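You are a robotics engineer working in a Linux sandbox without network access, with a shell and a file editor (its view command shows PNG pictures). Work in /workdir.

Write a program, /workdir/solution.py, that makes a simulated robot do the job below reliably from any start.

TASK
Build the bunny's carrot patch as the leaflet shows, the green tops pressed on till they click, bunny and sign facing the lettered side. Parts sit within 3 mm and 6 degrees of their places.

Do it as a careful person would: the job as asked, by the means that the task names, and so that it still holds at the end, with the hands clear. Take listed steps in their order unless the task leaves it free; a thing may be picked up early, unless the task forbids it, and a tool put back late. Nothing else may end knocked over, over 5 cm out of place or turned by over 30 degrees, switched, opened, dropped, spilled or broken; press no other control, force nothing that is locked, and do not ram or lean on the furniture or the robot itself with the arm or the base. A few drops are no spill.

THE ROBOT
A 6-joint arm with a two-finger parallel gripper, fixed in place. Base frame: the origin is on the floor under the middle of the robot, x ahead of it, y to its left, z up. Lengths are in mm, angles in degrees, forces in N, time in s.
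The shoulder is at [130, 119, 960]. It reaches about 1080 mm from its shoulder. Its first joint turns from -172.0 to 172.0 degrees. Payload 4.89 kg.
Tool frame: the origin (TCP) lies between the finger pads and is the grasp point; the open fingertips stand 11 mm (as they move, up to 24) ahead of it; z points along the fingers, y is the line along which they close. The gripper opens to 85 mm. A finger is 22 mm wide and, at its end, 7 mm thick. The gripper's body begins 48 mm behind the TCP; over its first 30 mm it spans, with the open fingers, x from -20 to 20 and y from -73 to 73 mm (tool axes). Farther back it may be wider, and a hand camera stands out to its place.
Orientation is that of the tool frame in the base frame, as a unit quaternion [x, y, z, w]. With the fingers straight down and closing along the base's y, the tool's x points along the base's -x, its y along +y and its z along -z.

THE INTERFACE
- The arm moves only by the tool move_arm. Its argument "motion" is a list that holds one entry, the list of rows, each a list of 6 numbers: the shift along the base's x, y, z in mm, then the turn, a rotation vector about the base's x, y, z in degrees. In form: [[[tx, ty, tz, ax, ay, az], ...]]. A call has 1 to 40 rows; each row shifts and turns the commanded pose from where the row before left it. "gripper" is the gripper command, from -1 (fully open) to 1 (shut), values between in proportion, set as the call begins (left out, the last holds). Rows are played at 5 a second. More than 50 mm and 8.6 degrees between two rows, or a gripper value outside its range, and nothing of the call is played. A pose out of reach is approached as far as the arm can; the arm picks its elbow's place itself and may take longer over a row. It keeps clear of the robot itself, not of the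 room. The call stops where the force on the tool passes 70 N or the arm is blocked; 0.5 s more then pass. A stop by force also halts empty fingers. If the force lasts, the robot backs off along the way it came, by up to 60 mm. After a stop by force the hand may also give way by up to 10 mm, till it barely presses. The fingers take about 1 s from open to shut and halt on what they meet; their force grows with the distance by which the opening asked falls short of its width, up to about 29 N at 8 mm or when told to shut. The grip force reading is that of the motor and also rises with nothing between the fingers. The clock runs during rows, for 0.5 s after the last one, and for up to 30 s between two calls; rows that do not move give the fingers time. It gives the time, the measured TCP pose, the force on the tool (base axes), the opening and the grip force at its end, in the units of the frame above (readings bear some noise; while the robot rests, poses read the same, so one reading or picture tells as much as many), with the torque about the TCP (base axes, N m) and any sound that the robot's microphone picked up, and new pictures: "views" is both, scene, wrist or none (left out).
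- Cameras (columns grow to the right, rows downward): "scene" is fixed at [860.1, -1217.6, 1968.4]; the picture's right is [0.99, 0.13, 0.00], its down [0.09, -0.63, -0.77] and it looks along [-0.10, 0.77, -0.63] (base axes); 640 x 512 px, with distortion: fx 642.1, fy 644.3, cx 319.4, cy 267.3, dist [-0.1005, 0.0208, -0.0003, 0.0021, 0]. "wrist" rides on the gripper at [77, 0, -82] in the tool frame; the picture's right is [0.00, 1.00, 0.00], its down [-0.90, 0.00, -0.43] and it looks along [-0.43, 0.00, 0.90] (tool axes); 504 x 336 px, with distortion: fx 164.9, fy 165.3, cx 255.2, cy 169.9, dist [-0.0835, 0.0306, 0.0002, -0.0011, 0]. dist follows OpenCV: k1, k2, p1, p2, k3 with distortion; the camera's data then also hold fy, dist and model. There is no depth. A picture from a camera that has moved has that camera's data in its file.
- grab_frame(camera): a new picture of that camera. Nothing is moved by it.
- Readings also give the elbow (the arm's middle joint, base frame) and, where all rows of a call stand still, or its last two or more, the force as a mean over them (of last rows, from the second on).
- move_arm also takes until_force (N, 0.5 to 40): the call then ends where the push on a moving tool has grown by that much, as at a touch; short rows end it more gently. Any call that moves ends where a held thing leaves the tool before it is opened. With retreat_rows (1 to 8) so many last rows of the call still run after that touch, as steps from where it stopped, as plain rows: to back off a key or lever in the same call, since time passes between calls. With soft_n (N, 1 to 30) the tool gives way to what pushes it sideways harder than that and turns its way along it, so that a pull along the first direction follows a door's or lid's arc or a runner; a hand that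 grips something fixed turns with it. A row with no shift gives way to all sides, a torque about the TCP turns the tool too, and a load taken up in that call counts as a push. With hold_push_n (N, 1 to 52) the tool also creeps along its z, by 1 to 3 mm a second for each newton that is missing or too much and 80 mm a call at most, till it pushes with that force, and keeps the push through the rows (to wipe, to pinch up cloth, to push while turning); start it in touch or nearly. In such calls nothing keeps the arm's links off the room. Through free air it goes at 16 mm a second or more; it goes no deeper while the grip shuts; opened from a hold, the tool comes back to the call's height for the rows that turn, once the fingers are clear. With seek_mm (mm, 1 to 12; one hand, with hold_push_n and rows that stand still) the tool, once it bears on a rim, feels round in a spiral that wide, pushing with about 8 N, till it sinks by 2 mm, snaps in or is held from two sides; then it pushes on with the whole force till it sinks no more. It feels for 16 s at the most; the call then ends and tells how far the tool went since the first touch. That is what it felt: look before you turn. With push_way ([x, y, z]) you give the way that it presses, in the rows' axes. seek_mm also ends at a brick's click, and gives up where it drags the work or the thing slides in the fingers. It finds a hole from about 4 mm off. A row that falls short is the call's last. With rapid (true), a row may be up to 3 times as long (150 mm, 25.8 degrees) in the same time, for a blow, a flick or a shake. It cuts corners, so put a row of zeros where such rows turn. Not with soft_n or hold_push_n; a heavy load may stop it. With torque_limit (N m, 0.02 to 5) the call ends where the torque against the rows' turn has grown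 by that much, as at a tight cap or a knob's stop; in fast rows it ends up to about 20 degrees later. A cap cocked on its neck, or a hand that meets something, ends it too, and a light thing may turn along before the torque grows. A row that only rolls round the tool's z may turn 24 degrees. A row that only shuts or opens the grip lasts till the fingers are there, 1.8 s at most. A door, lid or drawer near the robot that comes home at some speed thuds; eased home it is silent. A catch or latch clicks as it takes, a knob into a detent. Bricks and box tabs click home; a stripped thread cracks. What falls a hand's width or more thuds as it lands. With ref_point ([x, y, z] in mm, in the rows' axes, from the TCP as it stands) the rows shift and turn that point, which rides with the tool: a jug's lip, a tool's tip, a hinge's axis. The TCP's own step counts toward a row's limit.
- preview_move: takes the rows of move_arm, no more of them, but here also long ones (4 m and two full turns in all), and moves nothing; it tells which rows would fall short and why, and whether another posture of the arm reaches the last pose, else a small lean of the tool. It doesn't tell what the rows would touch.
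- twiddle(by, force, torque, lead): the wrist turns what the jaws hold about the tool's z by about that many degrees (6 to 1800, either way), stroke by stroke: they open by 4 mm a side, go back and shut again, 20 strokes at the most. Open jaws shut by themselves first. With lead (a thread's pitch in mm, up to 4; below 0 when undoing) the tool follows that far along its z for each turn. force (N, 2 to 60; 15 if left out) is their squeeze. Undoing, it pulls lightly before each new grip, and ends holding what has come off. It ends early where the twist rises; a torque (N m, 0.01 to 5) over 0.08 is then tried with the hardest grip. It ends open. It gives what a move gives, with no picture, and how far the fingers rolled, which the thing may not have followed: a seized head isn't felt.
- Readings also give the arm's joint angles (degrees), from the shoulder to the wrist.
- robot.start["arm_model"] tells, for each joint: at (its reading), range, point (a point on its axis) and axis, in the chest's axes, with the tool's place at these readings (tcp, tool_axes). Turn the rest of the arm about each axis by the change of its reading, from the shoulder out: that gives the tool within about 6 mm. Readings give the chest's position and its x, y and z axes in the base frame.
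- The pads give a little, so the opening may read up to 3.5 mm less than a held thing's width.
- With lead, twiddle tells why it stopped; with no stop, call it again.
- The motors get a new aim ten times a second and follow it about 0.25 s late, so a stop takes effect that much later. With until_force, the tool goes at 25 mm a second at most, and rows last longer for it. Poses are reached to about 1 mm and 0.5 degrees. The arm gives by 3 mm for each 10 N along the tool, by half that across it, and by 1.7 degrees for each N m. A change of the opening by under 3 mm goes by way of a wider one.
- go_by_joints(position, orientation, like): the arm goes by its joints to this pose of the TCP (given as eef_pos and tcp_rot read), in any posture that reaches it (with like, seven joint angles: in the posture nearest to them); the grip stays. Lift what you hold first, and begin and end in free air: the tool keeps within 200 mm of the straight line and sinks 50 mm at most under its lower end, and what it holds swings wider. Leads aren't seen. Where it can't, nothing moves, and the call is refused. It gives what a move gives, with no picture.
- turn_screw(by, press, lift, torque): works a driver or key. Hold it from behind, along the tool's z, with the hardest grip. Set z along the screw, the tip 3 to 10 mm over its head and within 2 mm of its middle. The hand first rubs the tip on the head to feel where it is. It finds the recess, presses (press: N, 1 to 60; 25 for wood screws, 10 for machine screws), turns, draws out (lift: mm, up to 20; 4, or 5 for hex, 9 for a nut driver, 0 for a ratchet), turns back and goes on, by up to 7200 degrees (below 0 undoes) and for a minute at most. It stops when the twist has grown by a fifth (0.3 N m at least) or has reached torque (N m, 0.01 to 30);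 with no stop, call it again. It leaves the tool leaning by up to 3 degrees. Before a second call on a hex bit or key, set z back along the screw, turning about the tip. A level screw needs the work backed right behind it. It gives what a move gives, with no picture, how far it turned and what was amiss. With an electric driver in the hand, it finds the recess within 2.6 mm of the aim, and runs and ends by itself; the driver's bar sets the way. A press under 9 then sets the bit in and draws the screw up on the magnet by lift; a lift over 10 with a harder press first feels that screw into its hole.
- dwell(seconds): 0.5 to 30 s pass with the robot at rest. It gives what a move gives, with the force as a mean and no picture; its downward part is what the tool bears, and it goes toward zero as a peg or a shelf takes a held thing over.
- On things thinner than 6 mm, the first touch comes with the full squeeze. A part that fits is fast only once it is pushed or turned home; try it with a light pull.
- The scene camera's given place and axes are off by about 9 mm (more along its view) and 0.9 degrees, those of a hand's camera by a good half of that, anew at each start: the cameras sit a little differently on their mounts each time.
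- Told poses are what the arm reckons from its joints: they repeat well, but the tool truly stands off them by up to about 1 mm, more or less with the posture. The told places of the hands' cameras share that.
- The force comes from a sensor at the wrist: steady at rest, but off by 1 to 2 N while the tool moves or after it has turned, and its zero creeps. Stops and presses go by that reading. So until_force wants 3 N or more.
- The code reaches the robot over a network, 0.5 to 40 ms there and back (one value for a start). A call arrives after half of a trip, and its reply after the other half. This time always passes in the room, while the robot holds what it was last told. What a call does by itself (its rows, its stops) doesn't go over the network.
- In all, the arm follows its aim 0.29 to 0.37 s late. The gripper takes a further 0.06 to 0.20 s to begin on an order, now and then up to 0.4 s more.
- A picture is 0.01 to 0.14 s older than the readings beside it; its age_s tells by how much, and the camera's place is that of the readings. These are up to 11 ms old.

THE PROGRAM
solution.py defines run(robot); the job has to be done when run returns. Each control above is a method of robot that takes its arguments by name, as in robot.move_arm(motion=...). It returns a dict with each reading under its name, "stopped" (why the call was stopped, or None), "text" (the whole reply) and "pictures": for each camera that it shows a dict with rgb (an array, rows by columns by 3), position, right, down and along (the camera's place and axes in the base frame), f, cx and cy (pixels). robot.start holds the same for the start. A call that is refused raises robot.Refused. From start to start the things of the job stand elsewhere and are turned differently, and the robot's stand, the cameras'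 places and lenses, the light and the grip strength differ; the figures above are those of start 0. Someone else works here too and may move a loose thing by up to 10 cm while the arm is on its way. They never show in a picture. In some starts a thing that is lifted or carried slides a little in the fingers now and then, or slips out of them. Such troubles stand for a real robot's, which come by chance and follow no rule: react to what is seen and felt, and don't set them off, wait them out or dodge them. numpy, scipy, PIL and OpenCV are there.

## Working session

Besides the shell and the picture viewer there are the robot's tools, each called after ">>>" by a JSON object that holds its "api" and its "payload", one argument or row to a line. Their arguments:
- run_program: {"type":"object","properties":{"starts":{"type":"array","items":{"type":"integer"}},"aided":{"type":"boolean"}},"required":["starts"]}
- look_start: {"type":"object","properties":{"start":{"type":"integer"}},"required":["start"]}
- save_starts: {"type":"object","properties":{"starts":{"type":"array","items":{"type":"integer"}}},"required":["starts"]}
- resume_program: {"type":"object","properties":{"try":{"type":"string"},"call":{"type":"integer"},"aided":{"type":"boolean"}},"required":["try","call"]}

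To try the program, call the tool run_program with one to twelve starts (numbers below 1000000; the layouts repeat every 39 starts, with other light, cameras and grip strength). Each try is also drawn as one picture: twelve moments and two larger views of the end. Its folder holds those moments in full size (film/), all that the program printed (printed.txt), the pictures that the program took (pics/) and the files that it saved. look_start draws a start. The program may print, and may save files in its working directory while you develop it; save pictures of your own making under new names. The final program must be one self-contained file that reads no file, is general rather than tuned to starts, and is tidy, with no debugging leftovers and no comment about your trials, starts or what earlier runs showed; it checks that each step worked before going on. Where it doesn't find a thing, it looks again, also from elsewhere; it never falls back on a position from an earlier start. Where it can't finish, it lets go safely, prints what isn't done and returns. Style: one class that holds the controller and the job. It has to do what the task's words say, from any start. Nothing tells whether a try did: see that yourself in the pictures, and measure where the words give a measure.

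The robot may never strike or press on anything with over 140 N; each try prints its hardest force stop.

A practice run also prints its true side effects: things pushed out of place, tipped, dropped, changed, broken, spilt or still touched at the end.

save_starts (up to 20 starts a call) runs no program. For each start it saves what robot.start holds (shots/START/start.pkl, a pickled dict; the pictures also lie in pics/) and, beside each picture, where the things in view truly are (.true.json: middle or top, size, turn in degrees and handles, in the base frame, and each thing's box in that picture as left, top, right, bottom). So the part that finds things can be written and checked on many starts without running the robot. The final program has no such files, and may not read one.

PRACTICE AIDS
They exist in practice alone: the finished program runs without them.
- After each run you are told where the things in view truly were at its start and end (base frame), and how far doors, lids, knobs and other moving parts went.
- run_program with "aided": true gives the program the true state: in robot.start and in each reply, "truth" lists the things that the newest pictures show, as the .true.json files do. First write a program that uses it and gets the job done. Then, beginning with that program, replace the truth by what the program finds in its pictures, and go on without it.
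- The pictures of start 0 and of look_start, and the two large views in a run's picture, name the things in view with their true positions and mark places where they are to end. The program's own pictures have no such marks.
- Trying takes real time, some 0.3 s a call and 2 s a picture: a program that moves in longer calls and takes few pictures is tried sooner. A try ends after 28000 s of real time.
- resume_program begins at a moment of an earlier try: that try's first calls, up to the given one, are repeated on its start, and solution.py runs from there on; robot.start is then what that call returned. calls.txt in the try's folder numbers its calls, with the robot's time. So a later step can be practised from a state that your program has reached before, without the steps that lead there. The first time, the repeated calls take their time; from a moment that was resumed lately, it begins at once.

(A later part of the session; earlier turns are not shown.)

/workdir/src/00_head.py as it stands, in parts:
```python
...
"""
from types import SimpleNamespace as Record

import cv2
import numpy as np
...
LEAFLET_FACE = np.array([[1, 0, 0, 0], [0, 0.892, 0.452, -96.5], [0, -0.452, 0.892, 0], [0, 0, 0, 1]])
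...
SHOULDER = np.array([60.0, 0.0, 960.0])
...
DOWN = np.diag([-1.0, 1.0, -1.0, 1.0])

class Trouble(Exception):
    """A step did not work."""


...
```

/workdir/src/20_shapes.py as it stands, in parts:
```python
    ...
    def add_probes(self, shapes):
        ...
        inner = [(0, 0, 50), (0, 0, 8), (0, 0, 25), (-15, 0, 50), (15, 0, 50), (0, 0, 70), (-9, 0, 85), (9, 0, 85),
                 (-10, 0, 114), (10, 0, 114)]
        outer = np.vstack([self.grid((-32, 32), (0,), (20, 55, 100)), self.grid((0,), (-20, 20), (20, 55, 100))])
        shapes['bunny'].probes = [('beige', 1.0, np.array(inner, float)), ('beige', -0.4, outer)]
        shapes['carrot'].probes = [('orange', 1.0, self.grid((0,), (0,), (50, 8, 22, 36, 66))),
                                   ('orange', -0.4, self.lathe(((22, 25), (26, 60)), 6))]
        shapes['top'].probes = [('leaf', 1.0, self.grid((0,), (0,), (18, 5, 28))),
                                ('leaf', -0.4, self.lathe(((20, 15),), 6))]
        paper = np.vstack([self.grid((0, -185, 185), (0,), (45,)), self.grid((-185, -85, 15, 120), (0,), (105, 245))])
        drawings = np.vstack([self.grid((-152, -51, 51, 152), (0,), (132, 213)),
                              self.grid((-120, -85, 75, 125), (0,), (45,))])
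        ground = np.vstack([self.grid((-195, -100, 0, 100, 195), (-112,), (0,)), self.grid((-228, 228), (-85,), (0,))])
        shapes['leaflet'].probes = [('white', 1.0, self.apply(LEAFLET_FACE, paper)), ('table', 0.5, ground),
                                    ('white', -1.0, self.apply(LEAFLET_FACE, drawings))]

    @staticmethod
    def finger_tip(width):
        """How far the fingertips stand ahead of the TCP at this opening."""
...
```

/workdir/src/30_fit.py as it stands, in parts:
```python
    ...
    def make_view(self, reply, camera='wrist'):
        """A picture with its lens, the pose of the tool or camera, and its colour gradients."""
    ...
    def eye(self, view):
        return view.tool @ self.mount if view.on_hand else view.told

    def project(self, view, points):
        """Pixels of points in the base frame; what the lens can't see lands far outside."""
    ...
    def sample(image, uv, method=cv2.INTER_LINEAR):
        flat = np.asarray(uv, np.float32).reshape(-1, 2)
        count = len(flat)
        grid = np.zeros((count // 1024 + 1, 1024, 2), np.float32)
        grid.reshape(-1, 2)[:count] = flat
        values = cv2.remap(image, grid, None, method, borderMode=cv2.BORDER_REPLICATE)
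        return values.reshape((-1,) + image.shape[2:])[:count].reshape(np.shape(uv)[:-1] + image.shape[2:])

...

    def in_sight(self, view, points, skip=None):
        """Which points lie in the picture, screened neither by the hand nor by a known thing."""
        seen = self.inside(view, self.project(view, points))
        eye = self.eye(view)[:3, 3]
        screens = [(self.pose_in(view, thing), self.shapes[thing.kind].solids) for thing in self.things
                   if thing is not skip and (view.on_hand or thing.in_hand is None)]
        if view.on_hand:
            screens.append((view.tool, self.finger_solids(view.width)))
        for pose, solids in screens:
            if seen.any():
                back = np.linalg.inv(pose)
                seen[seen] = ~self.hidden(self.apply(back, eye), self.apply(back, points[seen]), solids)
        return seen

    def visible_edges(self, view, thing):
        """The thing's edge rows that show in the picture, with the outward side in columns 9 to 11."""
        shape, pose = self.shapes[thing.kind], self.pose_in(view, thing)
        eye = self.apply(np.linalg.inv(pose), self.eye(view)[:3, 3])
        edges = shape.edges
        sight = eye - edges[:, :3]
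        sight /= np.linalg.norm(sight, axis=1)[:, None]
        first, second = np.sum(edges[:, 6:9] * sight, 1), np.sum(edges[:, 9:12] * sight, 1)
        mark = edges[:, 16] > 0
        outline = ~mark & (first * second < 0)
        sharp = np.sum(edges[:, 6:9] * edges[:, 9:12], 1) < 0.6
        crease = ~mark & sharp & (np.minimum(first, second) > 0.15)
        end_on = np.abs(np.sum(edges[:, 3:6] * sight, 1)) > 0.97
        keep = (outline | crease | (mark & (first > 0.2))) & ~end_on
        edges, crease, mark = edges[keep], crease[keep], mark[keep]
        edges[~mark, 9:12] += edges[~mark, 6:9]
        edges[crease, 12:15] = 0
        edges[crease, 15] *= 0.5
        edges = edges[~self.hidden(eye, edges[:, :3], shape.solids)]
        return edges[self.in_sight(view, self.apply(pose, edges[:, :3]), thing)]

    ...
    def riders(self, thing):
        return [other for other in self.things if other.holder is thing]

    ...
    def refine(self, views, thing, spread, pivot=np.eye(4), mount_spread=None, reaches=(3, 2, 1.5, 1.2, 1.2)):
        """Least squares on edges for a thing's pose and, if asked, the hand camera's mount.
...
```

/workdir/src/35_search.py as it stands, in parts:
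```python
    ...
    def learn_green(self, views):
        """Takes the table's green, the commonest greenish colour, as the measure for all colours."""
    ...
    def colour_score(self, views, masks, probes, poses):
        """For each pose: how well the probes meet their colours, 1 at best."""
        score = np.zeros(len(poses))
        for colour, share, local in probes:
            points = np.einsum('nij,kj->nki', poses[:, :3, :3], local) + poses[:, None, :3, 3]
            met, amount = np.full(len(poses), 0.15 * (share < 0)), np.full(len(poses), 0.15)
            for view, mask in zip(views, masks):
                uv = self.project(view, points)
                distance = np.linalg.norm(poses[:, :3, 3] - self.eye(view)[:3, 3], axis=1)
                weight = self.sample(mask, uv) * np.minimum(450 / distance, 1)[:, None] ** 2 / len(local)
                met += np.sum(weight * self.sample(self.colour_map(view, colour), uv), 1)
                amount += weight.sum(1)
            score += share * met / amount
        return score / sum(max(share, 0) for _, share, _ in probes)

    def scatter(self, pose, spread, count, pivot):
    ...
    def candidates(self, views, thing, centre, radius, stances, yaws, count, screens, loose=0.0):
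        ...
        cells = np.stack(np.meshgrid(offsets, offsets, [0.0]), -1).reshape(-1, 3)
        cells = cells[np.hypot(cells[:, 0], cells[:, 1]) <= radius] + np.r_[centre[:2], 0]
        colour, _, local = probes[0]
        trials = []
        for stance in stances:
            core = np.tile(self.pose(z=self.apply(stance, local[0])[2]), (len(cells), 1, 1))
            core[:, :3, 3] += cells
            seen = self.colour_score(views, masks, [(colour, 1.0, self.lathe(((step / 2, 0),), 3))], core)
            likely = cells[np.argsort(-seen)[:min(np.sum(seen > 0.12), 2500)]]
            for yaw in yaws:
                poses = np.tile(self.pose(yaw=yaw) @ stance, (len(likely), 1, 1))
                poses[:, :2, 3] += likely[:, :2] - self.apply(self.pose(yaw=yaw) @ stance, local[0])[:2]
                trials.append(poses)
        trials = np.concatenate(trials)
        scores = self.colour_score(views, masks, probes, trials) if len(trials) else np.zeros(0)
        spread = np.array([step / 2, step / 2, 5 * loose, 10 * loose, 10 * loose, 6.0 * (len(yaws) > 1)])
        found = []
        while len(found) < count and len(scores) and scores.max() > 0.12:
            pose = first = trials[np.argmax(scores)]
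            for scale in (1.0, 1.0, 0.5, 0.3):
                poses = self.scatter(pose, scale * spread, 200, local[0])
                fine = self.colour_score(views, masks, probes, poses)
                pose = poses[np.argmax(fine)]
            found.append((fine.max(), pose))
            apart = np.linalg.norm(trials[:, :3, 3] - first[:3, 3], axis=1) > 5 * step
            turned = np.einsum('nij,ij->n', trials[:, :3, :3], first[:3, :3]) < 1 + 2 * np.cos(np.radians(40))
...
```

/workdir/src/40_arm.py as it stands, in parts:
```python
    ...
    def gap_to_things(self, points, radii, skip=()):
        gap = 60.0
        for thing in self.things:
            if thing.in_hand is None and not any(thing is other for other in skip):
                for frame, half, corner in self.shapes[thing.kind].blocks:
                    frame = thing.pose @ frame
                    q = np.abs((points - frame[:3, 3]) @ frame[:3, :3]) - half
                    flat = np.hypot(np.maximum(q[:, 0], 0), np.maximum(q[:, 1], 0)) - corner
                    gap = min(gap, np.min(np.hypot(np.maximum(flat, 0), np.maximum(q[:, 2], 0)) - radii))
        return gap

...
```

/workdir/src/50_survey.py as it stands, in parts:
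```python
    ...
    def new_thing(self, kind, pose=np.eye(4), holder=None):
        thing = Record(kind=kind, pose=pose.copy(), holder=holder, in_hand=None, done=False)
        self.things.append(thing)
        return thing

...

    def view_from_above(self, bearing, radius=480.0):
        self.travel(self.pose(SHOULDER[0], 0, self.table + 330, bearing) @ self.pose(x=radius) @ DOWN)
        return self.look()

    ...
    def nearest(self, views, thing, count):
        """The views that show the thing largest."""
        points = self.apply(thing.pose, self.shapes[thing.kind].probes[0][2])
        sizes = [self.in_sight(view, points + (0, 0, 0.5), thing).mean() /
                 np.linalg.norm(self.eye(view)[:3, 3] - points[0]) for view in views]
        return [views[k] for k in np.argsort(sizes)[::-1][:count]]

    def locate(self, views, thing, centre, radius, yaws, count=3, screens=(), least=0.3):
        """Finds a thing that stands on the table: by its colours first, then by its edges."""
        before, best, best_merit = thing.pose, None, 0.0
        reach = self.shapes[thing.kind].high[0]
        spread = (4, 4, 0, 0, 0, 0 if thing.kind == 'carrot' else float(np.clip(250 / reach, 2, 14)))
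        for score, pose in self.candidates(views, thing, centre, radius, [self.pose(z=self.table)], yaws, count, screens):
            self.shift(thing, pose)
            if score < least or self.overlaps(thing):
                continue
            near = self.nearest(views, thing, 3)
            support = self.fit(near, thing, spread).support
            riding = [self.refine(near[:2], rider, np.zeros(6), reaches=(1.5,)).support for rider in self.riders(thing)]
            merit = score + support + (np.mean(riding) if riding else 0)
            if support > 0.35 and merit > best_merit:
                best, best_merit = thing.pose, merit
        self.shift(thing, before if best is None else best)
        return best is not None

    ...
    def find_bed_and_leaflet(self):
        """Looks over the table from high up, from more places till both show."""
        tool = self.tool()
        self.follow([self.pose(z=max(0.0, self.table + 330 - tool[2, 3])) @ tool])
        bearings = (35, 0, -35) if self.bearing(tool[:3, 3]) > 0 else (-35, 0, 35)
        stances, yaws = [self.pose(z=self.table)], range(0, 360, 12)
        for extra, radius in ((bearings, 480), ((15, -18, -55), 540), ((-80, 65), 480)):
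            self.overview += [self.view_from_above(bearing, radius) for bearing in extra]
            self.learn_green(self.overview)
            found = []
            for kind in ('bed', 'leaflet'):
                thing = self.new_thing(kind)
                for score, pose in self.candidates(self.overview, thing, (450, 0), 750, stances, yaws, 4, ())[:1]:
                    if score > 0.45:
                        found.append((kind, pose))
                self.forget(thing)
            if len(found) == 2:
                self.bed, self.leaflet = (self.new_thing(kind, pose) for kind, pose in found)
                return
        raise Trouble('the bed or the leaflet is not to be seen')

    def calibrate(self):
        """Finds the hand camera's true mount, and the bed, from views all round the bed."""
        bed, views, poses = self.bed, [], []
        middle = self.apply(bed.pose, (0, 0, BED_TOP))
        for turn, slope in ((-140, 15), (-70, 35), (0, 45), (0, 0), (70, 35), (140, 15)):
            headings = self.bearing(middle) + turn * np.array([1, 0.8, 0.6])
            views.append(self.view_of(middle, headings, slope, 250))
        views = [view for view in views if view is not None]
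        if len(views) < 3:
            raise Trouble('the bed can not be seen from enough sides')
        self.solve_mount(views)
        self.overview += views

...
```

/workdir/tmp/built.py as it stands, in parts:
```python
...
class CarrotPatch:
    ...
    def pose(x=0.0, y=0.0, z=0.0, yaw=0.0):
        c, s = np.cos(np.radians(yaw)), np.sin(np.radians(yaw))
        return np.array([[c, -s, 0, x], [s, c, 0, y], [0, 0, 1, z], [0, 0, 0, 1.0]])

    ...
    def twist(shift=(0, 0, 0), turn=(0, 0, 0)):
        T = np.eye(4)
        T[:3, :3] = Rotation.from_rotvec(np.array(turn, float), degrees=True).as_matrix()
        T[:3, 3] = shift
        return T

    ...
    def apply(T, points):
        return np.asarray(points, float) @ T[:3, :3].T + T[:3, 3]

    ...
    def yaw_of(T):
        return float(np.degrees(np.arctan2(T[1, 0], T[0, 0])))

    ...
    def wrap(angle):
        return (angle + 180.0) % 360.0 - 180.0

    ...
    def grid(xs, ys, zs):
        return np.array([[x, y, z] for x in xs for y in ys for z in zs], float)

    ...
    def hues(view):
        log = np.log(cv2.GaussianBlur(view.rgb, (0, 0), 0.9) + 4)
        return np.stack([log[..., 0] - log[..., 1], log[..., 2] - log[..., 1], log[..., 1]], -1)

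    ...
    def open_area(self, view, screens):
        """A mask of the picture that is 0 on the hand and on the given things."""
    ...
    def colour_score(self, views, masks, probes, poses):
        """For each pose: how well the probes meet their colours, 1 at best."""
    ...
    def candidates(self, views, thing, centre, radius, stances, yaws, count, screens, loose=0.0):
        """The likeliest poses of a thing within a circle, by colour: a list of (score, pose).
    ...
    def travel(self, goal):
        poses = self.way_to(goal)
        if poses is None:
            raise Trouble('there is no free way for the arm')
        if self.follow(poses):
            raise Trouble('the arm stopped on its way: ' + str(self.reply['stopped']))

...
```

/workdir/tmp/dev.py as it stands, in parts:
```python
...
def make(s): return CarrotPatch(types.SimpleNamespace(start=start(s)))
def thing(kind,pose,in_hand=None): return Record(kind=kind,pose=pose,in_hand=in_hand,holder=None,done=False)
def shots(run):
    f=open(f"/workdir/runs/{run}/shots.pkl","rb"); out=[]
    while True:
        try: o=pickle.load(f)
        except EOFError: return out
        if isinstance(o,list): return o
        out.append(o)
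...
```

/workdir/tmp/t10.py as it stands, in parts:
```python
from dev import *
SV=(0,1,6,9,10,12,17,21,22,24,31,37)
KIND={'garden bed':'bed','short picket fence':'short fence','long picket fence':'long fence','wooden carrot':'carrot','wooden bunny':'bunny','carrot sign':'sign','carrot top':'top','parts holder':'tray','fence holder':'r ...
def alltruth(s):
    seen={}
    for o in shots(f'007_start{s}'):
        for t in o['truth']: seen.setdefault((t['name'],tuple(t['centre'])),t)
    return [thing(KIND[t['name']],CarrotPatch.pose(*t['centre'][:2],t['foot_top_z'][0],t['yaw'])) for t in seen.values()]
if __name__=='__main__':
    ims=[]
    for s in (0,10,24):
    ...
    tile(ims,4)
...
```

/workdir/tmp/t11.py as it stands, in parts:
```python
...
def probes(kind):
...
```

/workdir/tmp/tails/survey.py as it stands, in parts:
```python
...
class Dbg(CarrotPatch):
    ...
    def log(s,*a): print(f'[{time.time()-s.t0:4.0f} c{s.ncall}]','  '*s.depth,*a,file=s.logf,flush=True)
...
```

```bash
cd /workdir; for d in runs/008*; do echo $d; grep -v -e ' move ' -e ' shot ' $d/log.txt | cut -c1-170 | grep -v 'fit bed' | tail -42; done | head -120
```

```text
runs/008_start10
[   0 c0]  > find_bed_and_leaflet
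[  14 c7]  > calibrate
[  49 c19]  mount [-0.69  1.46  3.67 -0.02  0.13  0.3 ] 739.7332955717488
[  49 c19]  > find_holders
[  49 c19]    fit leaflet  [8, 5, 0, 7] sup 0.55 amt 264 d [10.2  9.8  0.   0.   0.   2.3] vs truth [ 8.1  1.8 -0.8] yaw -0.7 tilt 0.0/0
[  49 c19]    > locate tray
[  51 c19]      fit tray  [4, 7, 3] sup 0.81 amt 455 d [5.3 2.2 0.  0.  0.  1.5] vs truth [ 0.8  0.7 -4.3] yaw -0.4 tilt 0.0/0
[  51 c19]      fit tray  [0, 7, 1] sup 0.51 amt 443 d [ 2.1  3.4  0.   0.   0.  -2.1] vs truth [-22.6 561.2  -4.3] yaw 127.5 tilt 0.0/0
[  51 c19]      fit tray  [1, 0, 3] sup 0.43 amt 519 d [-1.4 -2.8  0.   0.   0.  -2.2] vs truth [-22.5 559.8  -4.3] yaw -52.2 tilt 0.0/0
[  51 c19]      fit tray  [3, 4, 7] sup 0.71 amt 494 d [-0.8 -1.5  0.   0.   0.   4.4] vs truth [ 0.8  0.7 -4.3] yaw 179.6 tilt 0.0/0
[  51 c19]      = True
[  51 c19]    > locate rack
[  53 c19]      fit rack  [1, 0, 3] sup 0.80 amt 273 d [-3.5 -1.2  0.   0.   0.  -1.2] vs truth [ 0.4  1.  -0.3] yaw -0.3 tilt 0.0/0
[  53 c19]      fit rack  [0, 1, 7] sup 0.80 amt 233 d [ 3.5  1.4  0.   0.   0.  -2.1] vs truth [ 0.3  0.8 -0.3] yaw 179.6 tilt 0.0/0
[  53 c19]      fit rack  [1, 0, 3] sup 0.45 amt 272 d [-1.7 -1.9  0.   0.   0.  -0.7] vs truth [14.1 -4.2 -0.3] yaw -90.2 tilt 0.0/0
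[  53 c19]      fit rack  [1, 0, 6] sup 0.52 amt 275 d [ 5.9  3.5  0.   0.   0.  -0.8] vs truth [17.9 -1.4 -0.3] yaw 89.7 tilt 0.0/0
[  53 c19]      = True
[  53 c19]  > find_loose_parts
[  71 c27]    > locate carrot
[  71 c27]      fit carrot  [3, 6, 10] sup 0.83 amt 266 d [-4.7  0.9  0.   0.   0.   0. ] vs truth [ 0.7  0.1 -0.3] yaw 36.0 tilt 0.0/0
[  71 c27]      fit carrot  [8, 9, 6] sup 0.81 amt 279 d [0.1 2.4 0.  0.  0.  0. ] vs truth [ 1.1 -0.  -0.3] yaw 9.0 tilt 0.0/0
[  71 c27]      fit carrot  [11, 12, 6] sup 0.84 amt 223 d [-0.4  3.1  0.   0.   0.   0. ] vs truth [ 0.9  0.  -0.3] yaw 37.0 tilt 0.0/0
[  71 c27]      = True
[  71 c27]    > locate carrot
[  72 c27]      fit carrot  [8, 9, 6] sup 0.82 amt 281 d [0.6 2.  0.  0.  0.  0. ] vs truth [ 1.   0.  -0.3] yaw 9.0 tilt 0.0/0
[  72 c27]      fit carrot  [11, 12, 6] sup 0.84 amt 223 d [-1.   2.9  0.   0.   0.   0. ] vs truth [ 0.9  0.  -0.3] yaw 37.0 tilt 0.0/0
[  72 c27]      fit carrot  [11, 12, 6] sup 0.83 amt 223 d [3.4 8.8 0.  0.  0.  0. ] vs truth [ 0.9 -0.  -0.3] yaw 37.0 tilt 0.0/0
[  72 c27]      fit carrot  [8, 9, 6] sup 0.82 amt 278 d [-9.1  5.1  0.   0.   0.   0. ] vs truth [ 1.1 -0.  -0.3] yaw 9.0 tilt 0.0/0
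[  72 c27]      = True
[  72 c27]    > locate carrot
[  72 c27]      fit carrot  [8, 9, 6] sup 0.82 amt 279 d [0.7 2.1 0.  0.  0.  0. ] vs truth [ 1.   0.  -0.3] yaw 9.0 tilt 0.0/0
[  72 c27]      fit carrot  [8, 9, 6] sup 0.81 amt 279 d [-6.7  4.3  0.   0.   0.   0. ] vs truth [ 1.1 -0.  -0.3] yaw 9.0 tilt 0.0/0
[  72 c27]      = True
[  72 c27]    > locate bunny
[  74 c27]      fit bunny  [10, 9, 7] sup 0.77 amt 321 d [ -3.5   1.1   0.    0.    0.  -13.8] vs truth [ 0.  -0.4  0.2] yaw -1.8 tilt 0.0/0
[  74 c27]      fit bunny  [10, 9, 7] sup 0.77 amt 321 d [ 7.  -5.4  0.   0.   0.  -3.5] vs truth [-0.2 -0.3  0.2] yaw -1.9 tilt 0.0/0
[  74 c27]      fit bunny  [10, 9, 7] sup 0.36 amt 301 d [ 2.6 -0.4  0.   0.   0.  -5.3] vs truth [-13.   -0.3   0.2] yaw 128.1 tilt 0.0/0
[  74 c27]      fit bunny  [10, 9, 7] sup 0.38 amt 324 d [ 7.2 -1.2  0.   0.   0.  -8.9] vs truth [-16.5   4.7   0.2] yaw 116.5 tilt 0.0/0
[  74 c27]      = True
runs/008_start21
[   0 c0]  > find_bed_and_leaflet
[  14 c7]  > calibrate
[  14 c7]    ! TROUBLE the bed can not be seen from enough sides
[  14 c7]  Traceback (most recent call last):
  File "solution.py", line 1071, in run
    j.find_bed_and_leaflet(); j.calibrate(); j.log('mount',j.untwist(np.linalg.inv(j.told_mount)@j.mount),j.table); j.find_holders(); j.find_loose_parts()
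                              ~~~~~~~~~~~^^
  File "solution.py", line 1060, in g
    r=f(s,*a,**k)
  File "solution.py", line 946, in calibrate
    raise Trouble('the bed can not be seen from enough sides')
<run_path>.Trouble: the bed can not be seen from enough sides

runs/008_start24
[   0 c0]  > find_bed_and_leaflet
[  13 c7]  > calibrate
[  43 c19]  mount [ 2.01  0.86  0.03 -0.49  0.28  0.25] 739.9574700073308
[  43 c19]  > find_holders
[  43 c19]    fit leaflet  [5, 0, 7, 1] sup 0.66 amt 243 d [14.6 16.7  0.   0.   0.   1.1] vs truth [ 0.4 -0.7 -0.6] yaw -0.4 tilt 0.0/0
[  43 c19]    > locate tray
[  45 c19]      fit tray  [5, 4, 7] sup 0.70 amt 341 d [ 3.   3.1  0.   0.   0.  -0.9] vs truth [-1.9  0.2 -4. ] yaw -0.2 tilt 0.0/0
[  45 c19]      fit tray  [1, 0, 7] sup 0.41 amt 436 d [ 1.7  3.1  0.   0.   0.  -2.2] vs truth [-10.4 612.1  -4. ] yaw 107.2 tilt 0.0/0
[  45 c19]      fit tray  [0, 1, 7] sup 0.28 amt 433 d [-5.1 -4.6  0.   0.   0.  -0.2] vs truth [  2.8 603.3  -4. ] yaw -162.8 tilt 0.0/0
[  45 c19]      fit tray  [0, 1, 7] sup 0.30 amt 410 d [ 2.8  5.   0.   0.   0.  -0.2] vs truth [  2.8 603.3  -4. ] yaw 17.2 tilt 0.0/0
[  45 c19]      = True
[  45 c19]    > locate rack
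[  47 c19]      fit rack  [1, 0, 3] sup 0.66 amt 261 d [ 2.2 -0.8  0.   0.   0.  -0.9] vs truth [ 1.5  0.3 -0. ] yaw 0.2 tilt 0.0/0
[  47 c19]      fit rack  [1, 0, 7] sup 0.82 amt 237 d [ 0.6  3.8  0.   0.   0.  -0.4] vs truth [-1.5 -0.8 -0. ] yaw -179.8 tilt 0.0/0
[  47 c19]      = True
[  47 c19]  > find_loose_parts
[  64 c27]    > locate carrot
[  65 c27]      fit carrot  [3, 10, 9] sup 0.80 amt 275 d [ 0.9 -1.1  0.   0.   0.   0. ] vs truth [-1.4  0.7 -0. ] yaw -132.0 tilt 0.0/0
[  65 c27]      fit carrot  [10, 9, 4] sup 0.76 amt 200 d [ 0.2 -0.8  0.   0.   0.   0. ] vs truth [-0.9  0.1 -0. ] yaw 125.0 tilt 0.0/0
[  65 c27]      fit carrot  [11, 10, 12] sup 0.77 amt 180 d [-1.9 -1.9  0.   0.   0.   0. ] vs truth [-2.4  0.  -0. ] yaw 86.0 tilt 0.0/0
[  65 c27]      fit carrot  [10, 9, 4] sup 0.76 amt 200 d [-7.1  5.6  0.   0.   0.   0. ] vs truth [-0.8  0.1 -0. ] yaw 125.0 tilt 0.0/0
[  65 c27]      = True
[  65 c27]    > locate carrot
[  66 c27]      fit carrot  [10, 9, 4] sup 0.76 amt 200 d [ 0.7 -1.1  0.   0.   0.   0. ] vs truth [-0.9  0.1 -0. ] yaw 125.0 tilt 0.0/0
[  66 c27]      fit carrot  [11, 10, 12] sup 0.77 amt 180 d [-2.4 -1.6  0.   0.   0.   0. ] vs truth [-2.4  0.  -0. ] yaw 86.0 tilt 0.0/0
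[  66 c27]      fit carrot  [10, 9, 4] sup 0.41 amt 198 d [-8.7 -0.3  0.   0.   0.   0. ] vs truth [ 1.3 -6.2 -0. ] yaw 125.0 tilt 0.0/0
[  66 c27]      = True
[  66 c27]    > locate carrot
[  66 c27]      fit carrot  [10, 9, 4] sup 0.76 amt 200 d [ 0.6 -1.3  0.   0.   0.   0. ] vs truth [-0.9  0.1 -0. ] yaw 125.0 tilt 0.0/0
[  66 c27]      fit carrot  [10, 9, 4] sup 0.42 amt 198 d [-8.7 -0.3  0.   0.   0.   0. ] vs truth [ 1. -6. -0.] yaw 125.0 tilt 0.0/0
[  66 c27]      = True
[  66 c27]    > locate bunny
[  67 c27]      fit bunny  [7, 3, 12] sup 0.68 amt 584 d [ -6.7   0.2   0.    0.    0.  -13.6] vs truth [-1.   0.1  0.5] yaw -0.7 tilt 0.0/0
[  67 c27]      fit bunny  [7, 3, 12] sup 0.25 amt 526 d [ 0.4 -1.   0.   0.   0.   3.5] vs truth [-1.8  7.8  0.5] yaw -22.6 tilt 0.0/0
[  67 c27]      fit bunny  [2, 11, 10] sup 0.34 amt 76 d [-4.3 -3.   0.   0.   0.  -3.1] vs truth [-85.3 811.8   0.5] yaw -73.1 tilt 0.0/0
[  67 c27]      fit bunny  [2, 11, 10] sup 0.19 amt 85 d [ 4.4  3.9  0.   0.   0.  -9.8] vs truth [-85.3 815.    0.5] yaw 49.2 tilt 0.0/0
[  67 c27]      = True
runs/008_start37
[   0 c0]  > find_bed_and_leaflet
[  13 c7]  > calibrate
[  48 c19]  mount [-7.92  0.31 -4.58 -0.29  0.02 -0.38] 739.48082811031
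[  48 c19]  > find_holders
[  48 c19]    fit leaflet  [7, 1, 0, 5] sup 0.61 amt 297 d [13.1 -3.3  0.   0.   0.  -0.8] vs truth [-0.4  0.4 -1.1] yaw -0.4 tilt 0.0/0
[  48 c19]    > locate tray
[  49 c19]      fit tray  [5, 6, 3] sup 0.71 amt 368 d [1.6 0.1 0.  0.  0.  2.5] vs truth [-1.5  1.2 -4.5] yaw -0.1 tilt 0.0/0
[  50 c19]      fit tray  [1, 0, 3] sup 0.38 amt 526 d [-1.7 -7.4  0.   0.   0.  -0. ] vs truth [ 13.9 599.5  -4.5] yaw -79.1 tilt 0.0/0
[  50 c19]      fit tray  [1, 0, 3] sup 0.36 amt 549 d [ 1.9  8.2  0.   0.   0.  -0.6] vs truth [ 13.9 599.4  -4.5] yaw 100.9 tilt 0.0/0
[  50 c19]      fit tray  [0, 1, 3] sup 0.27 amt 541 d [-3.8 -3.9  0.   0.   0.  -0.1] vs truth [ 26.1 588.6  -4.5] yaw -169.1 tilt 0.0/0
[  50 c19]      = True
[  50 c19]    > locate rack
[  52 c19]      fit rack  [1, 0, 3] sup 0.75 amt 304 d [-1.4 -0.6  0.   0.   0.  -1.2] vs truth [-1.   0.6 -0.5] yaw -0.2 tilt 0.0/0
[  52 c19]      fit rack  [1, 0, 8] sup 0.78 amt 231 d [ 1.9  1.5  0.   0.   0.  -1.3] vs truth [-0.7  0.4 -0.5] yaw 179.9 tilt 0.0/0
[  52 c19]      fit rack  [0, 1, 3] sup 0.46 amt 286 d [ 4.5  4.   0.   0.   0.  -0.1] vs truth [13.8 -9.  -0.5] yaw 89.8 tilt 0.0/0
[  52 c19]      = True
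[  52 c19]  > find_loose_parts
[  69 c27]    > locate carrot
[  70 c27]      fit carrot  [8, 7, 3] sup 0.83 amt 246 d [ 0.9 -0.8  0.   0.   0.   0. ] vs truth [-1.1  1.1 -0.5] yaw -86.0 tilt 0.0/0
[  70 c27]      fit carrot  [3, 9, 6] sup 0.78 amt 265 d [ 1.4 -2.   0.   0.   0.   0. ] vs truth [-1.3  1.1 -0.5] yaw -21.0 tilt 0.0/0
[  70 c27]      fit carrot  [11, 12, 10] sup 0.81 amt 202 d [-0.4 -2.4  0.   0.   0.   0. ] vs truth [-1.3  1.1 -0.5] yaw -171.0 tilt 0.0/0
[  70 c27]      = True
[  70 c27]    > locate carrot
[  71 c27]      fit carrot  [3, 9, 6] sup 0.78 amt 265 d [ 1.7 -2.1  0.   0.   0.   0. ] vs truth [-1.3  1.1 -0.5] yaw -21.0 tilt 0.0/0
[  71 c27]      fit carrot  [11, 12, 10] sup 0.81 amt 202 d [-0.3 -2.2  0.   0.   0.   0. ] vs truth [-1.3  1.1 -0.5] yaw -171.0 tilt 0.0/0
[  71 c27]      fit carrot  [11, 12, 10] sup 0.81 amt 202 d [-1.3 -7.   0.   0.   0.   0. ] vs truth [-1.3  1.1 -0.5] yaw -171.0 tilt 0.0/0
[  71 c27]      fit carrot  [11, 12, 10] sup 0.27 amt 191 d [-1.7  7.   0.   0.   0.   0. ] vs truth [-9.  -4.9 -0.5] yaw -171.0 tilt 0.0/0
```

```bash
cd /workdir; python3 - <<'E'
p='src/20_shapes.py'; s=open(p).read()
s=s.replace('''                                    ('white', -1.0, self.apply(LEAFLET_FACE, drawings))]
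''','''                                    ('white', -1.0, self.apply(LEAFLET_FACE, drawings)),
                                    ('walnut', 0.7, self.apply(LEAFLET_FACE, self.grid((72, 101, 130), (0,), (35, 50))))]
''')
open(p,'w').write(s)
p='src/50_survey.py'; s=open(p).read()
s=s.replace('''        points = self.apply(thing.pose, self.shapes[thing.kind].probes[0][2])
        sizes = [self.in_sight(view, points + (0, 0, 0.5), thing).mean() /
                 np.linalg.norm(self.eye(view)[:3, 3] - points[0]) for view in views]
''','''        points = self.apply(thing.pose, self.shapes[thing.kind].probes[0][2])
        sizes = [self.in_sight(view, points, [thing] + self.riders(thing)).mean() /
                 np.linalg.norm(self.eye(view)[:3, 3] - points[0]) for view in views]
''')
s=s.replace('''            riding = [self.refine(near[:2], rider, np.zeros(6), reaches=(1.5,)).support for rider in self.riders(thing)]
            merit = score + support + (np.mean(riding) if riding else 0)
''','''            masks = [self.open_area(view, ()) for view in near]
            riding = [self.colour_score(near, masks, self.shapes[rider.kind].probes, rider.pose[None])[0]
                      for rider in self.riders(thing)]
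            merit = score + support + (3 * np.mean(riding) if riding else 0)
''')
open(p,'w').write(s)
p='src/30_fit.py'; s=open(p).read()
s=s.replace("def in_sight(self, view, points, skip=None):","def in_sight(self, view, points, skip=()):")
s=s.replace("if thing is not skip and (view.on_hand or thing.in_hand is None)]","if thing not in skip]")
s=s.replace("self.apply(pose, edges[:, :3]), thing)]","self.apply(pose, edges[:, :3]), [thing])]")
open(p,'w').write(s)
p='src/40_arm.py'; s=open(p).read()
s=s.replace("not any(thing is other for other in skip)","thing not in skip")
open(p,'w').write(s)
p='src/00_head.py'; s=open(p).read()
s=s.replace("from types import SimpleNamespace as Record\n\n","")
s=s.replace('''class Trouble(''','''class Record:
    """A bundle of named values."""

    def __init__(self, **values):
        self.__dict__.update(values)


class Trouble(''')
open(p,'w').write(s)
p='tmp/dev.py'; s=open(p).read()
s+='''
def restore(j,o):
    st=o['state']; j.mount=st['mount']; j.table=st['table']; j.green=st['green']; j.reply=o
    j.things=[Record(**t) for t in st['things']]
    for t in j.things:
        t.pose=t.pose.copy()
        if t.holder is not None: t.holder=j.things[t.holder]
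        if t.kind in('bed','rack','tray','leaflet'): setattr(j,t.kind,t)
    j.held=next((t for t in j.things if t.in_hand is not None),None)
def load(run):
    S=shots(run); s=int(run.split('start')[1].split('_')[0])
    j=make(s%39); o=S[0]; d=o['pictures']['wrist']
    return j,S
'''
open(p,'w').write(s)
E
cat > tmp/t15.py <<'E'
from dev import *
j,S=load('008_start21'); restore(j,S[-1]); print('as run:',j.leaflet.pose[:2,3],j.yaw_of(j.leaflet.pose)); V=[j.make_view(o) for o in S[:3]]; j.things=[]
t=j.new_thing('leaflet'); print([(round(sc,2),p[:2,3].round(),round(j.yaw_of(p))) for sc,p in j.candidates(V,t,(450,0),750,[j.pose(z=740)],range(0,360,12),4,())])
for run in ('008_start10','008_start24','008_start37'):
    j,S=load(run); restore(j,S[-1]); V=[j.make_view(o) for o in S[:-1]]
    for kind in ('bunny','sign'):
        t=[t for t in j.things if t.kind==kind][0]; line=''
        for k,v in enumerate(V):
            e=j.apply(np.linalg.inv(t.pose),j.eye(v)[:3,3])-(0,0,80); d=np.linalg.norm(e); c=e[1]/d
            if abs(c)<.3 or d>480: continue
            y=np.sign(c)*(7.1 if kind=='bunny' else 4.1)
            if kind=='bunny': A,B=j.grid((-4,4),(y,),(42,48,54)),np.vstack([j.grid((-6,6),(y,),(20,72)),j.grid((-18,18),(y,),(50,))])
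            else: A,B=j.grid((-15,-9,-3,3,9,15),(y,),(109,112,118,121)),j.grid((-26,26),(y,),(108,115,122))
            A,B=j.apply(t.pose,A),j.apply(t.pose,B)
            if not j.in_sight(v,np.vstack([A,B]),[t]).all(): continue
            h=j.hues(v); line+=f'\n    {k} d{d:.0f} c{c:.2f} {j.sample(h,j.project(v,A)).mean(0)-j.sample(h,j.project(v,B)).mean(0)}'
        print(run,kind,round(j.yaw_of(t.pose)),[x['yaw'] for x in S[-1]['truth'] if kind in x['name']],line)
    r=j.rack; print(j.locate(V[:9],r,r.pose[:3,3],100,range(0,360,12),4),j.yaw_of(r.pose))
E
python3 tmp/t15.py; python3 tmp/t14.py
```

```text
as run: [732.59 -43.88] 77.17677926109526
[(np.float64(0.57), array([ 617., -212.]), -96), (np.float64(0.53), array([ 722., -233.]), -142), (np.float64(0.49), array([ 496., -333.]), 26), (np.float64(0.46), array([498., -98.]), 0)]
008_start10 bunny 15 [17.0] 
    9 d402 c0.55 [-0.01 -0.    0.07]
008_start10 sign -90 [-90.0] 
    5 d454 c-0.61 [ 0.07 -0.28 -0.25]
    10 d260 c-0.32 [ 0.03 -0.15 -0.18]
    11 d302 c-0.58 [ 0.08 -0.08 -0.37]
    12 d385 c-0.77 [ 0.07 -0.21 -0.28]
True -52.38886070062142
008_start24 bunny 87 [88.0] 
    3 d273 c-0.33 [-0.05  0.1   0.31]
    7 d224 c0.46 [-0.    0.    0.07]
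    9 d296 c-0.50 [-0.07  0.11  0.3 ]
008_start24 sign -90 [-90.0] 
    11 d297 c-0.56 [ 0.08 -0.14 -0.36]
    12 d381 c-0.77 [ 0.08 -0.23 -0.27]
True -72.7679008795484
008_start37 bunny 43 [-137.0] 
    9 d456 c0.44 [-0.05  0.08  0.24]
    11 d296 c0.43 [-0.06  0.1   0.28]
    12 d363 c0.72 [-0.08  0.11  0.3 ]
008_start37 sign -90 [-90.0] 
    5 d447 c-0.44 [ 0.07 -0.36 -0.31]
    12 d379 c-0.77 [ 0.07 -0.24 -0.24]
True -79.19837160730602
0 [0.65 abs [787. 377.] -44] [0.62 abs [513. 245.] -26] [0.56 abs [614. 272.] -110] 
1 [0.49 abs [ 689. -441.] -118] [0.48 abs [ 580. -264.] -22] [0.45 abs [ 733. -418.] -180] 
6 [0.63 abs [ 901. -340.] -84] [0.55 abs [ 595. -153.] -85] [0.54 abs [ 705. -225.] -176] 
9 [0.59 [-6. -2.] -2] [0.49 [-231.  -72.] -140] [0.43 [-285.  173.] 57] 
10 [0.67 abs [ 873. -348.] -92] [0.51 abs [ 626. -404.] -175] [0.48 abs [ 543. -339.] -86] 
12 [0.70 [-8.  5.] 1] [0.53 [-123.   29.] -92] [0.53 [-71. 111.] -50] 
17 [0.59 [-10.  17.] -2] [0.50 [-245.   65.] -67] [0.47 [-335.  120.] 8] 
21 [0.58 abs [ 935. -250.] -95] [0.57 abs [ 616. -204.] -97] [0.53 abs [ 658. -282.] 167] 
22 [0.57 [-11.  -2.] -1] [0.52 [-244.   23.] -60] [0.51 [-268.  -98.] -151] 
24 [0.58 [-12.  10.] 1] [0.49 [-309.    1.] -97] [0.47 [-428.  160.] 69] 
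31 [0.63 [-5.  4.] -3] [0.55 [-309.   79.] 1] [0.54 [-204.   -9.] -78] 
37 [0.68 [-8. 14.] -1] [0.53 [-74.   8.] -29] [0.41 [  4. 214.] -7] 
```

```bash
cd /workdir; python3 - <<'E'
p='src/35_search.py'; s=open(p).read()
s=s.replace('''            score += share * met / amount
        return score / sum(max(share, 0) for _, share, _ in probes)
''','''            score += abs(share) * np.log(0.05 + 0.95 * (met / amount if share > 0 else 1 - met / amount))
        return np.exp(score / sum(abs(share) for _, share, _ in probes))
''')
s=s.replace("np.sum(seen > 0.12), 2500","np.sum(seen > 0.2), 2500").replace("scores.max() > 0.12","scores.max() > 0.25")
open(p,'w').write(s)
p='src/20_shapes.py'; s=open(p).read()
a=s.index("        shapes['leaflet'].probes"); b=s.index("    @staticmethod\n    def finger_tip")
s=s[:a]+'''        plan = self.grid((101, 72, 130), (0,), (45, 32))
        shapes['leaflet'].probes = [(colour, share, self.apply(LEAFLET_FACE, points)) for colour, share, points in
                                    (('walnut', 0.7, plan), ('white', 1.0, paper), ('white', -1.0, drawings))]
        shapes['leaflet'].probes.append(('table', 0.7, ground))

'''+s[b:]
s=s.replace("self.grid((0, -185, 185), (0,), (45,))","self.grid((-180, -25, 25, 180), (0,), (25, 65))")
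open(p,'w').write(s)
p='src/50_survey.py'; s=open(p).read()
s=s.replace('''    def view_from_above(self, bearing, radius=480.0):
        self.travel(self.pose(SHOULDER[0], 0, self.table + 330, bearing) @ self.pose(x=radius) @ DOWN)
''','''    def view_from_above(self, bearing, radius):
        self.travel(self.pose(SHOULDER[0], 0, self.table + 360, bearing) @ self.twist((radius, 0, 0), (0, -12, 0)) @ DOWN)
''')
a=s.index("        stances, yaws = [self.pose(z=self.table)]"); b=s.index("    def calibrate")
s=s[:a]+'''        for extra, radius in ((bearings, 470), ((15, -18, -55), 530), ((-80, 65), 470)):
            self.overview += [self.view_from_above(bearing, radius) for bearing in extra]
            self.learn_green(self.overview)
            self.things = []
            for kind, yaws in (('bed', range(0, 180, 12)), ('leaflet', range(-168, 0, 6))):
                screens, thing = list(self.things), self.new_thing(kind)
                found = self.candidates(self.overview, thing, (450, 0), 750, [self.pose(z=self.table)], yaws, 4, screens)
                if not found or found[0][0] < 0.55:
                    break
                thing.pose = found[0][1]
            else:
                self.bed, self.leaflet = self.things
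                return
        raise Trouble('the bed or the leaflet is not to be seen')

'''+s[b:]
open(p,'w').write(s)
E
cat > tmp/t14.py <<'E'
from t10 import *
import time
def sets():
    for s in SV: yield s,shots(f'007_start{s}')[:4]
    for s in (10,21,24,37): yield s,shots(f'008_start{s}')[:3]
for s,S in sets():
    j=make(s); V=[j.make_view(o) for o in S]; T=alltruth(s); j.learn_green(V); line=f'{s} '; j.things=[]; t0=time.time()
    for kind, yaws in (('bed', range(0, 180, 12)), ('leaflet', range(-168, 0, 6))):
        scr=list(j.things); t=j.new_thing(kind)
        C=j.candidates(V,t,(450,0),750,[j.pose(z=740)],yaws,4,scr); t.pose=C[0][1]
        tr=[x for x in T if x.kind==kind]
        for sc,p in C[:2+(kind!='bed')]: line+=f'[{sc:.2f} '+(f'{(p[:2,3]-tr[0].pose[:2,3]).round()} {j.wrap(j.yaw_of(p)-j.yaw_of(tr[0].pose)):.0f}] ' if tr else f'abs {p[:2,3].round()} {j.yaw_of(p):.0f}] ')
        line+=' | '
    print(line,round(time.time()-t0,1))
E
python3 tmp/t14.py
```

```text
0 [0.67 [ 1. -3.] -2] [0.60 [ 9. 41.] -109]  | [0.79 abs [786. 377.] -44] [0.79 abs [787. 376.] -44] [0.60 abs [714. 344.] -6]  |  1.2
1 [0.74 [-10.   6.] -178] [0.62 [31. 26.] -97]  | [0.77 abs [ 839. -452.] -90] [0.65 abs [ 831. -243.] -83] [0.63 abs [ 811. -222.] -82]  |  1.3
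6 [0.74 [-13.  -3.] -180] [0.74 [-13.  -3.] 1]  | [0.80 abs [ 910. -349.] -87] [0.78 abs [ 912. -350.] -82] [0.60 abs [ 905. -150.] -91]  |  1.5
9 [0.73 [-9.  5.] 1] [0.59 [-25. -28.] -89]  | [0.85 [-5. -2.] -2] [0.64 [ -1. 193.] 3] [0.64 [ -2. 193.] 3]  |  1.0
10 [0.76 [-7.  3.] -180] [0.59 [ 34. -17.] 96]  | [0.82 abs [ 877. -350.] -91] [0.63 abs [ 849. -121.] -80] [0.61 abs [ 891. -142.] -99]  |  1.4
12 [0.76 [-13.   5.] 0] [0.60 [-41.  30.] -79]  | [0.85 [-8.  4.] -0] [0.64 [-14. 182.] -2] [0.61 [-116.   49.] 49]  |  1.2
17 [0.71 [-1.  7.] -1] [0.59 [31. -5.] -89]  | [0.83 [-2.  0.] -2] [0.66 [-39.  10.] 21] [0.63 [  4. 194.] 1]  |  1.0
21 [0.75 [-10.  12.] 0] [0.59 [23. 28.] -91]  | [0.76 abs [ 939. -245.] -94] [0.65 abs [ 896. -241.] -67] [0.61 abs [973. -64.] -110]  |  1.4
22 [0.76 [-7.  3.] 180] [0.58 [ 33. -12.] -95]  | [0.79 [  0. -12.] -2] [0.63 [-16. 212.] 6] [0.61 [ 23. 195.] -13]  |  1.1
24 [0.76 [-7. -3.] -178] [0.59 [ 24. -19.] 95]  | [0.82 [-2. -7.] -1] [0.63 [  4. 186.] -2] [0.59 [-29.  10.] 24]  |  1.2
31 [0.69 [-3. -3.] -179] [0.68 [0. 2.] -2]  | [0.82 [-2.  4.] -2] [0.82 [-2.  4.] -2] [0.61 [ 50. 164.] -25]  |  1.5
37 [0.69 [ 2. 14.] -1] [0.69 [ 1. 14.] 179]  | [0.85 [-2.  9.] -1] [0.65 [-26.   7.] 17] [0.64 [ -2. 201.] -1]  |  1.1
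10 [0.73 [-6.  6.] 180] [0.58 [32. 38.] 96]  | [0.76 abs [ 866. -330.] -87] [0.76 abs [ 862. -329.] -89] [0.56 abs [ 794. -344.] -39]  |  1.1
21 [0.74 [-10.   8.] 1] [0.61 [30. -2.] -82]  | [0.71 abs [ 923. -244.] -89] [0.56 abs [948. -69.] -98] [0.56 abs [ 833. -191.] -45]  |  1.1
24 [0.74 [-7.  3.] 176] [0.58 [32. 26.] -97]  | [0.81 [-4. -2.] -3] [0.78 [  2. -15.] -0] [0.59 [ -5. 189.] 4]  |  0.8
37 [0.64 [-0. 17.] 180] [0.63 [-14.  17.] 7]  | [0.81 [-4. 12.] -2] [0.79 [5. 5.] -0] [0.62 [ -4. 203.] 1]  |  0.7
```

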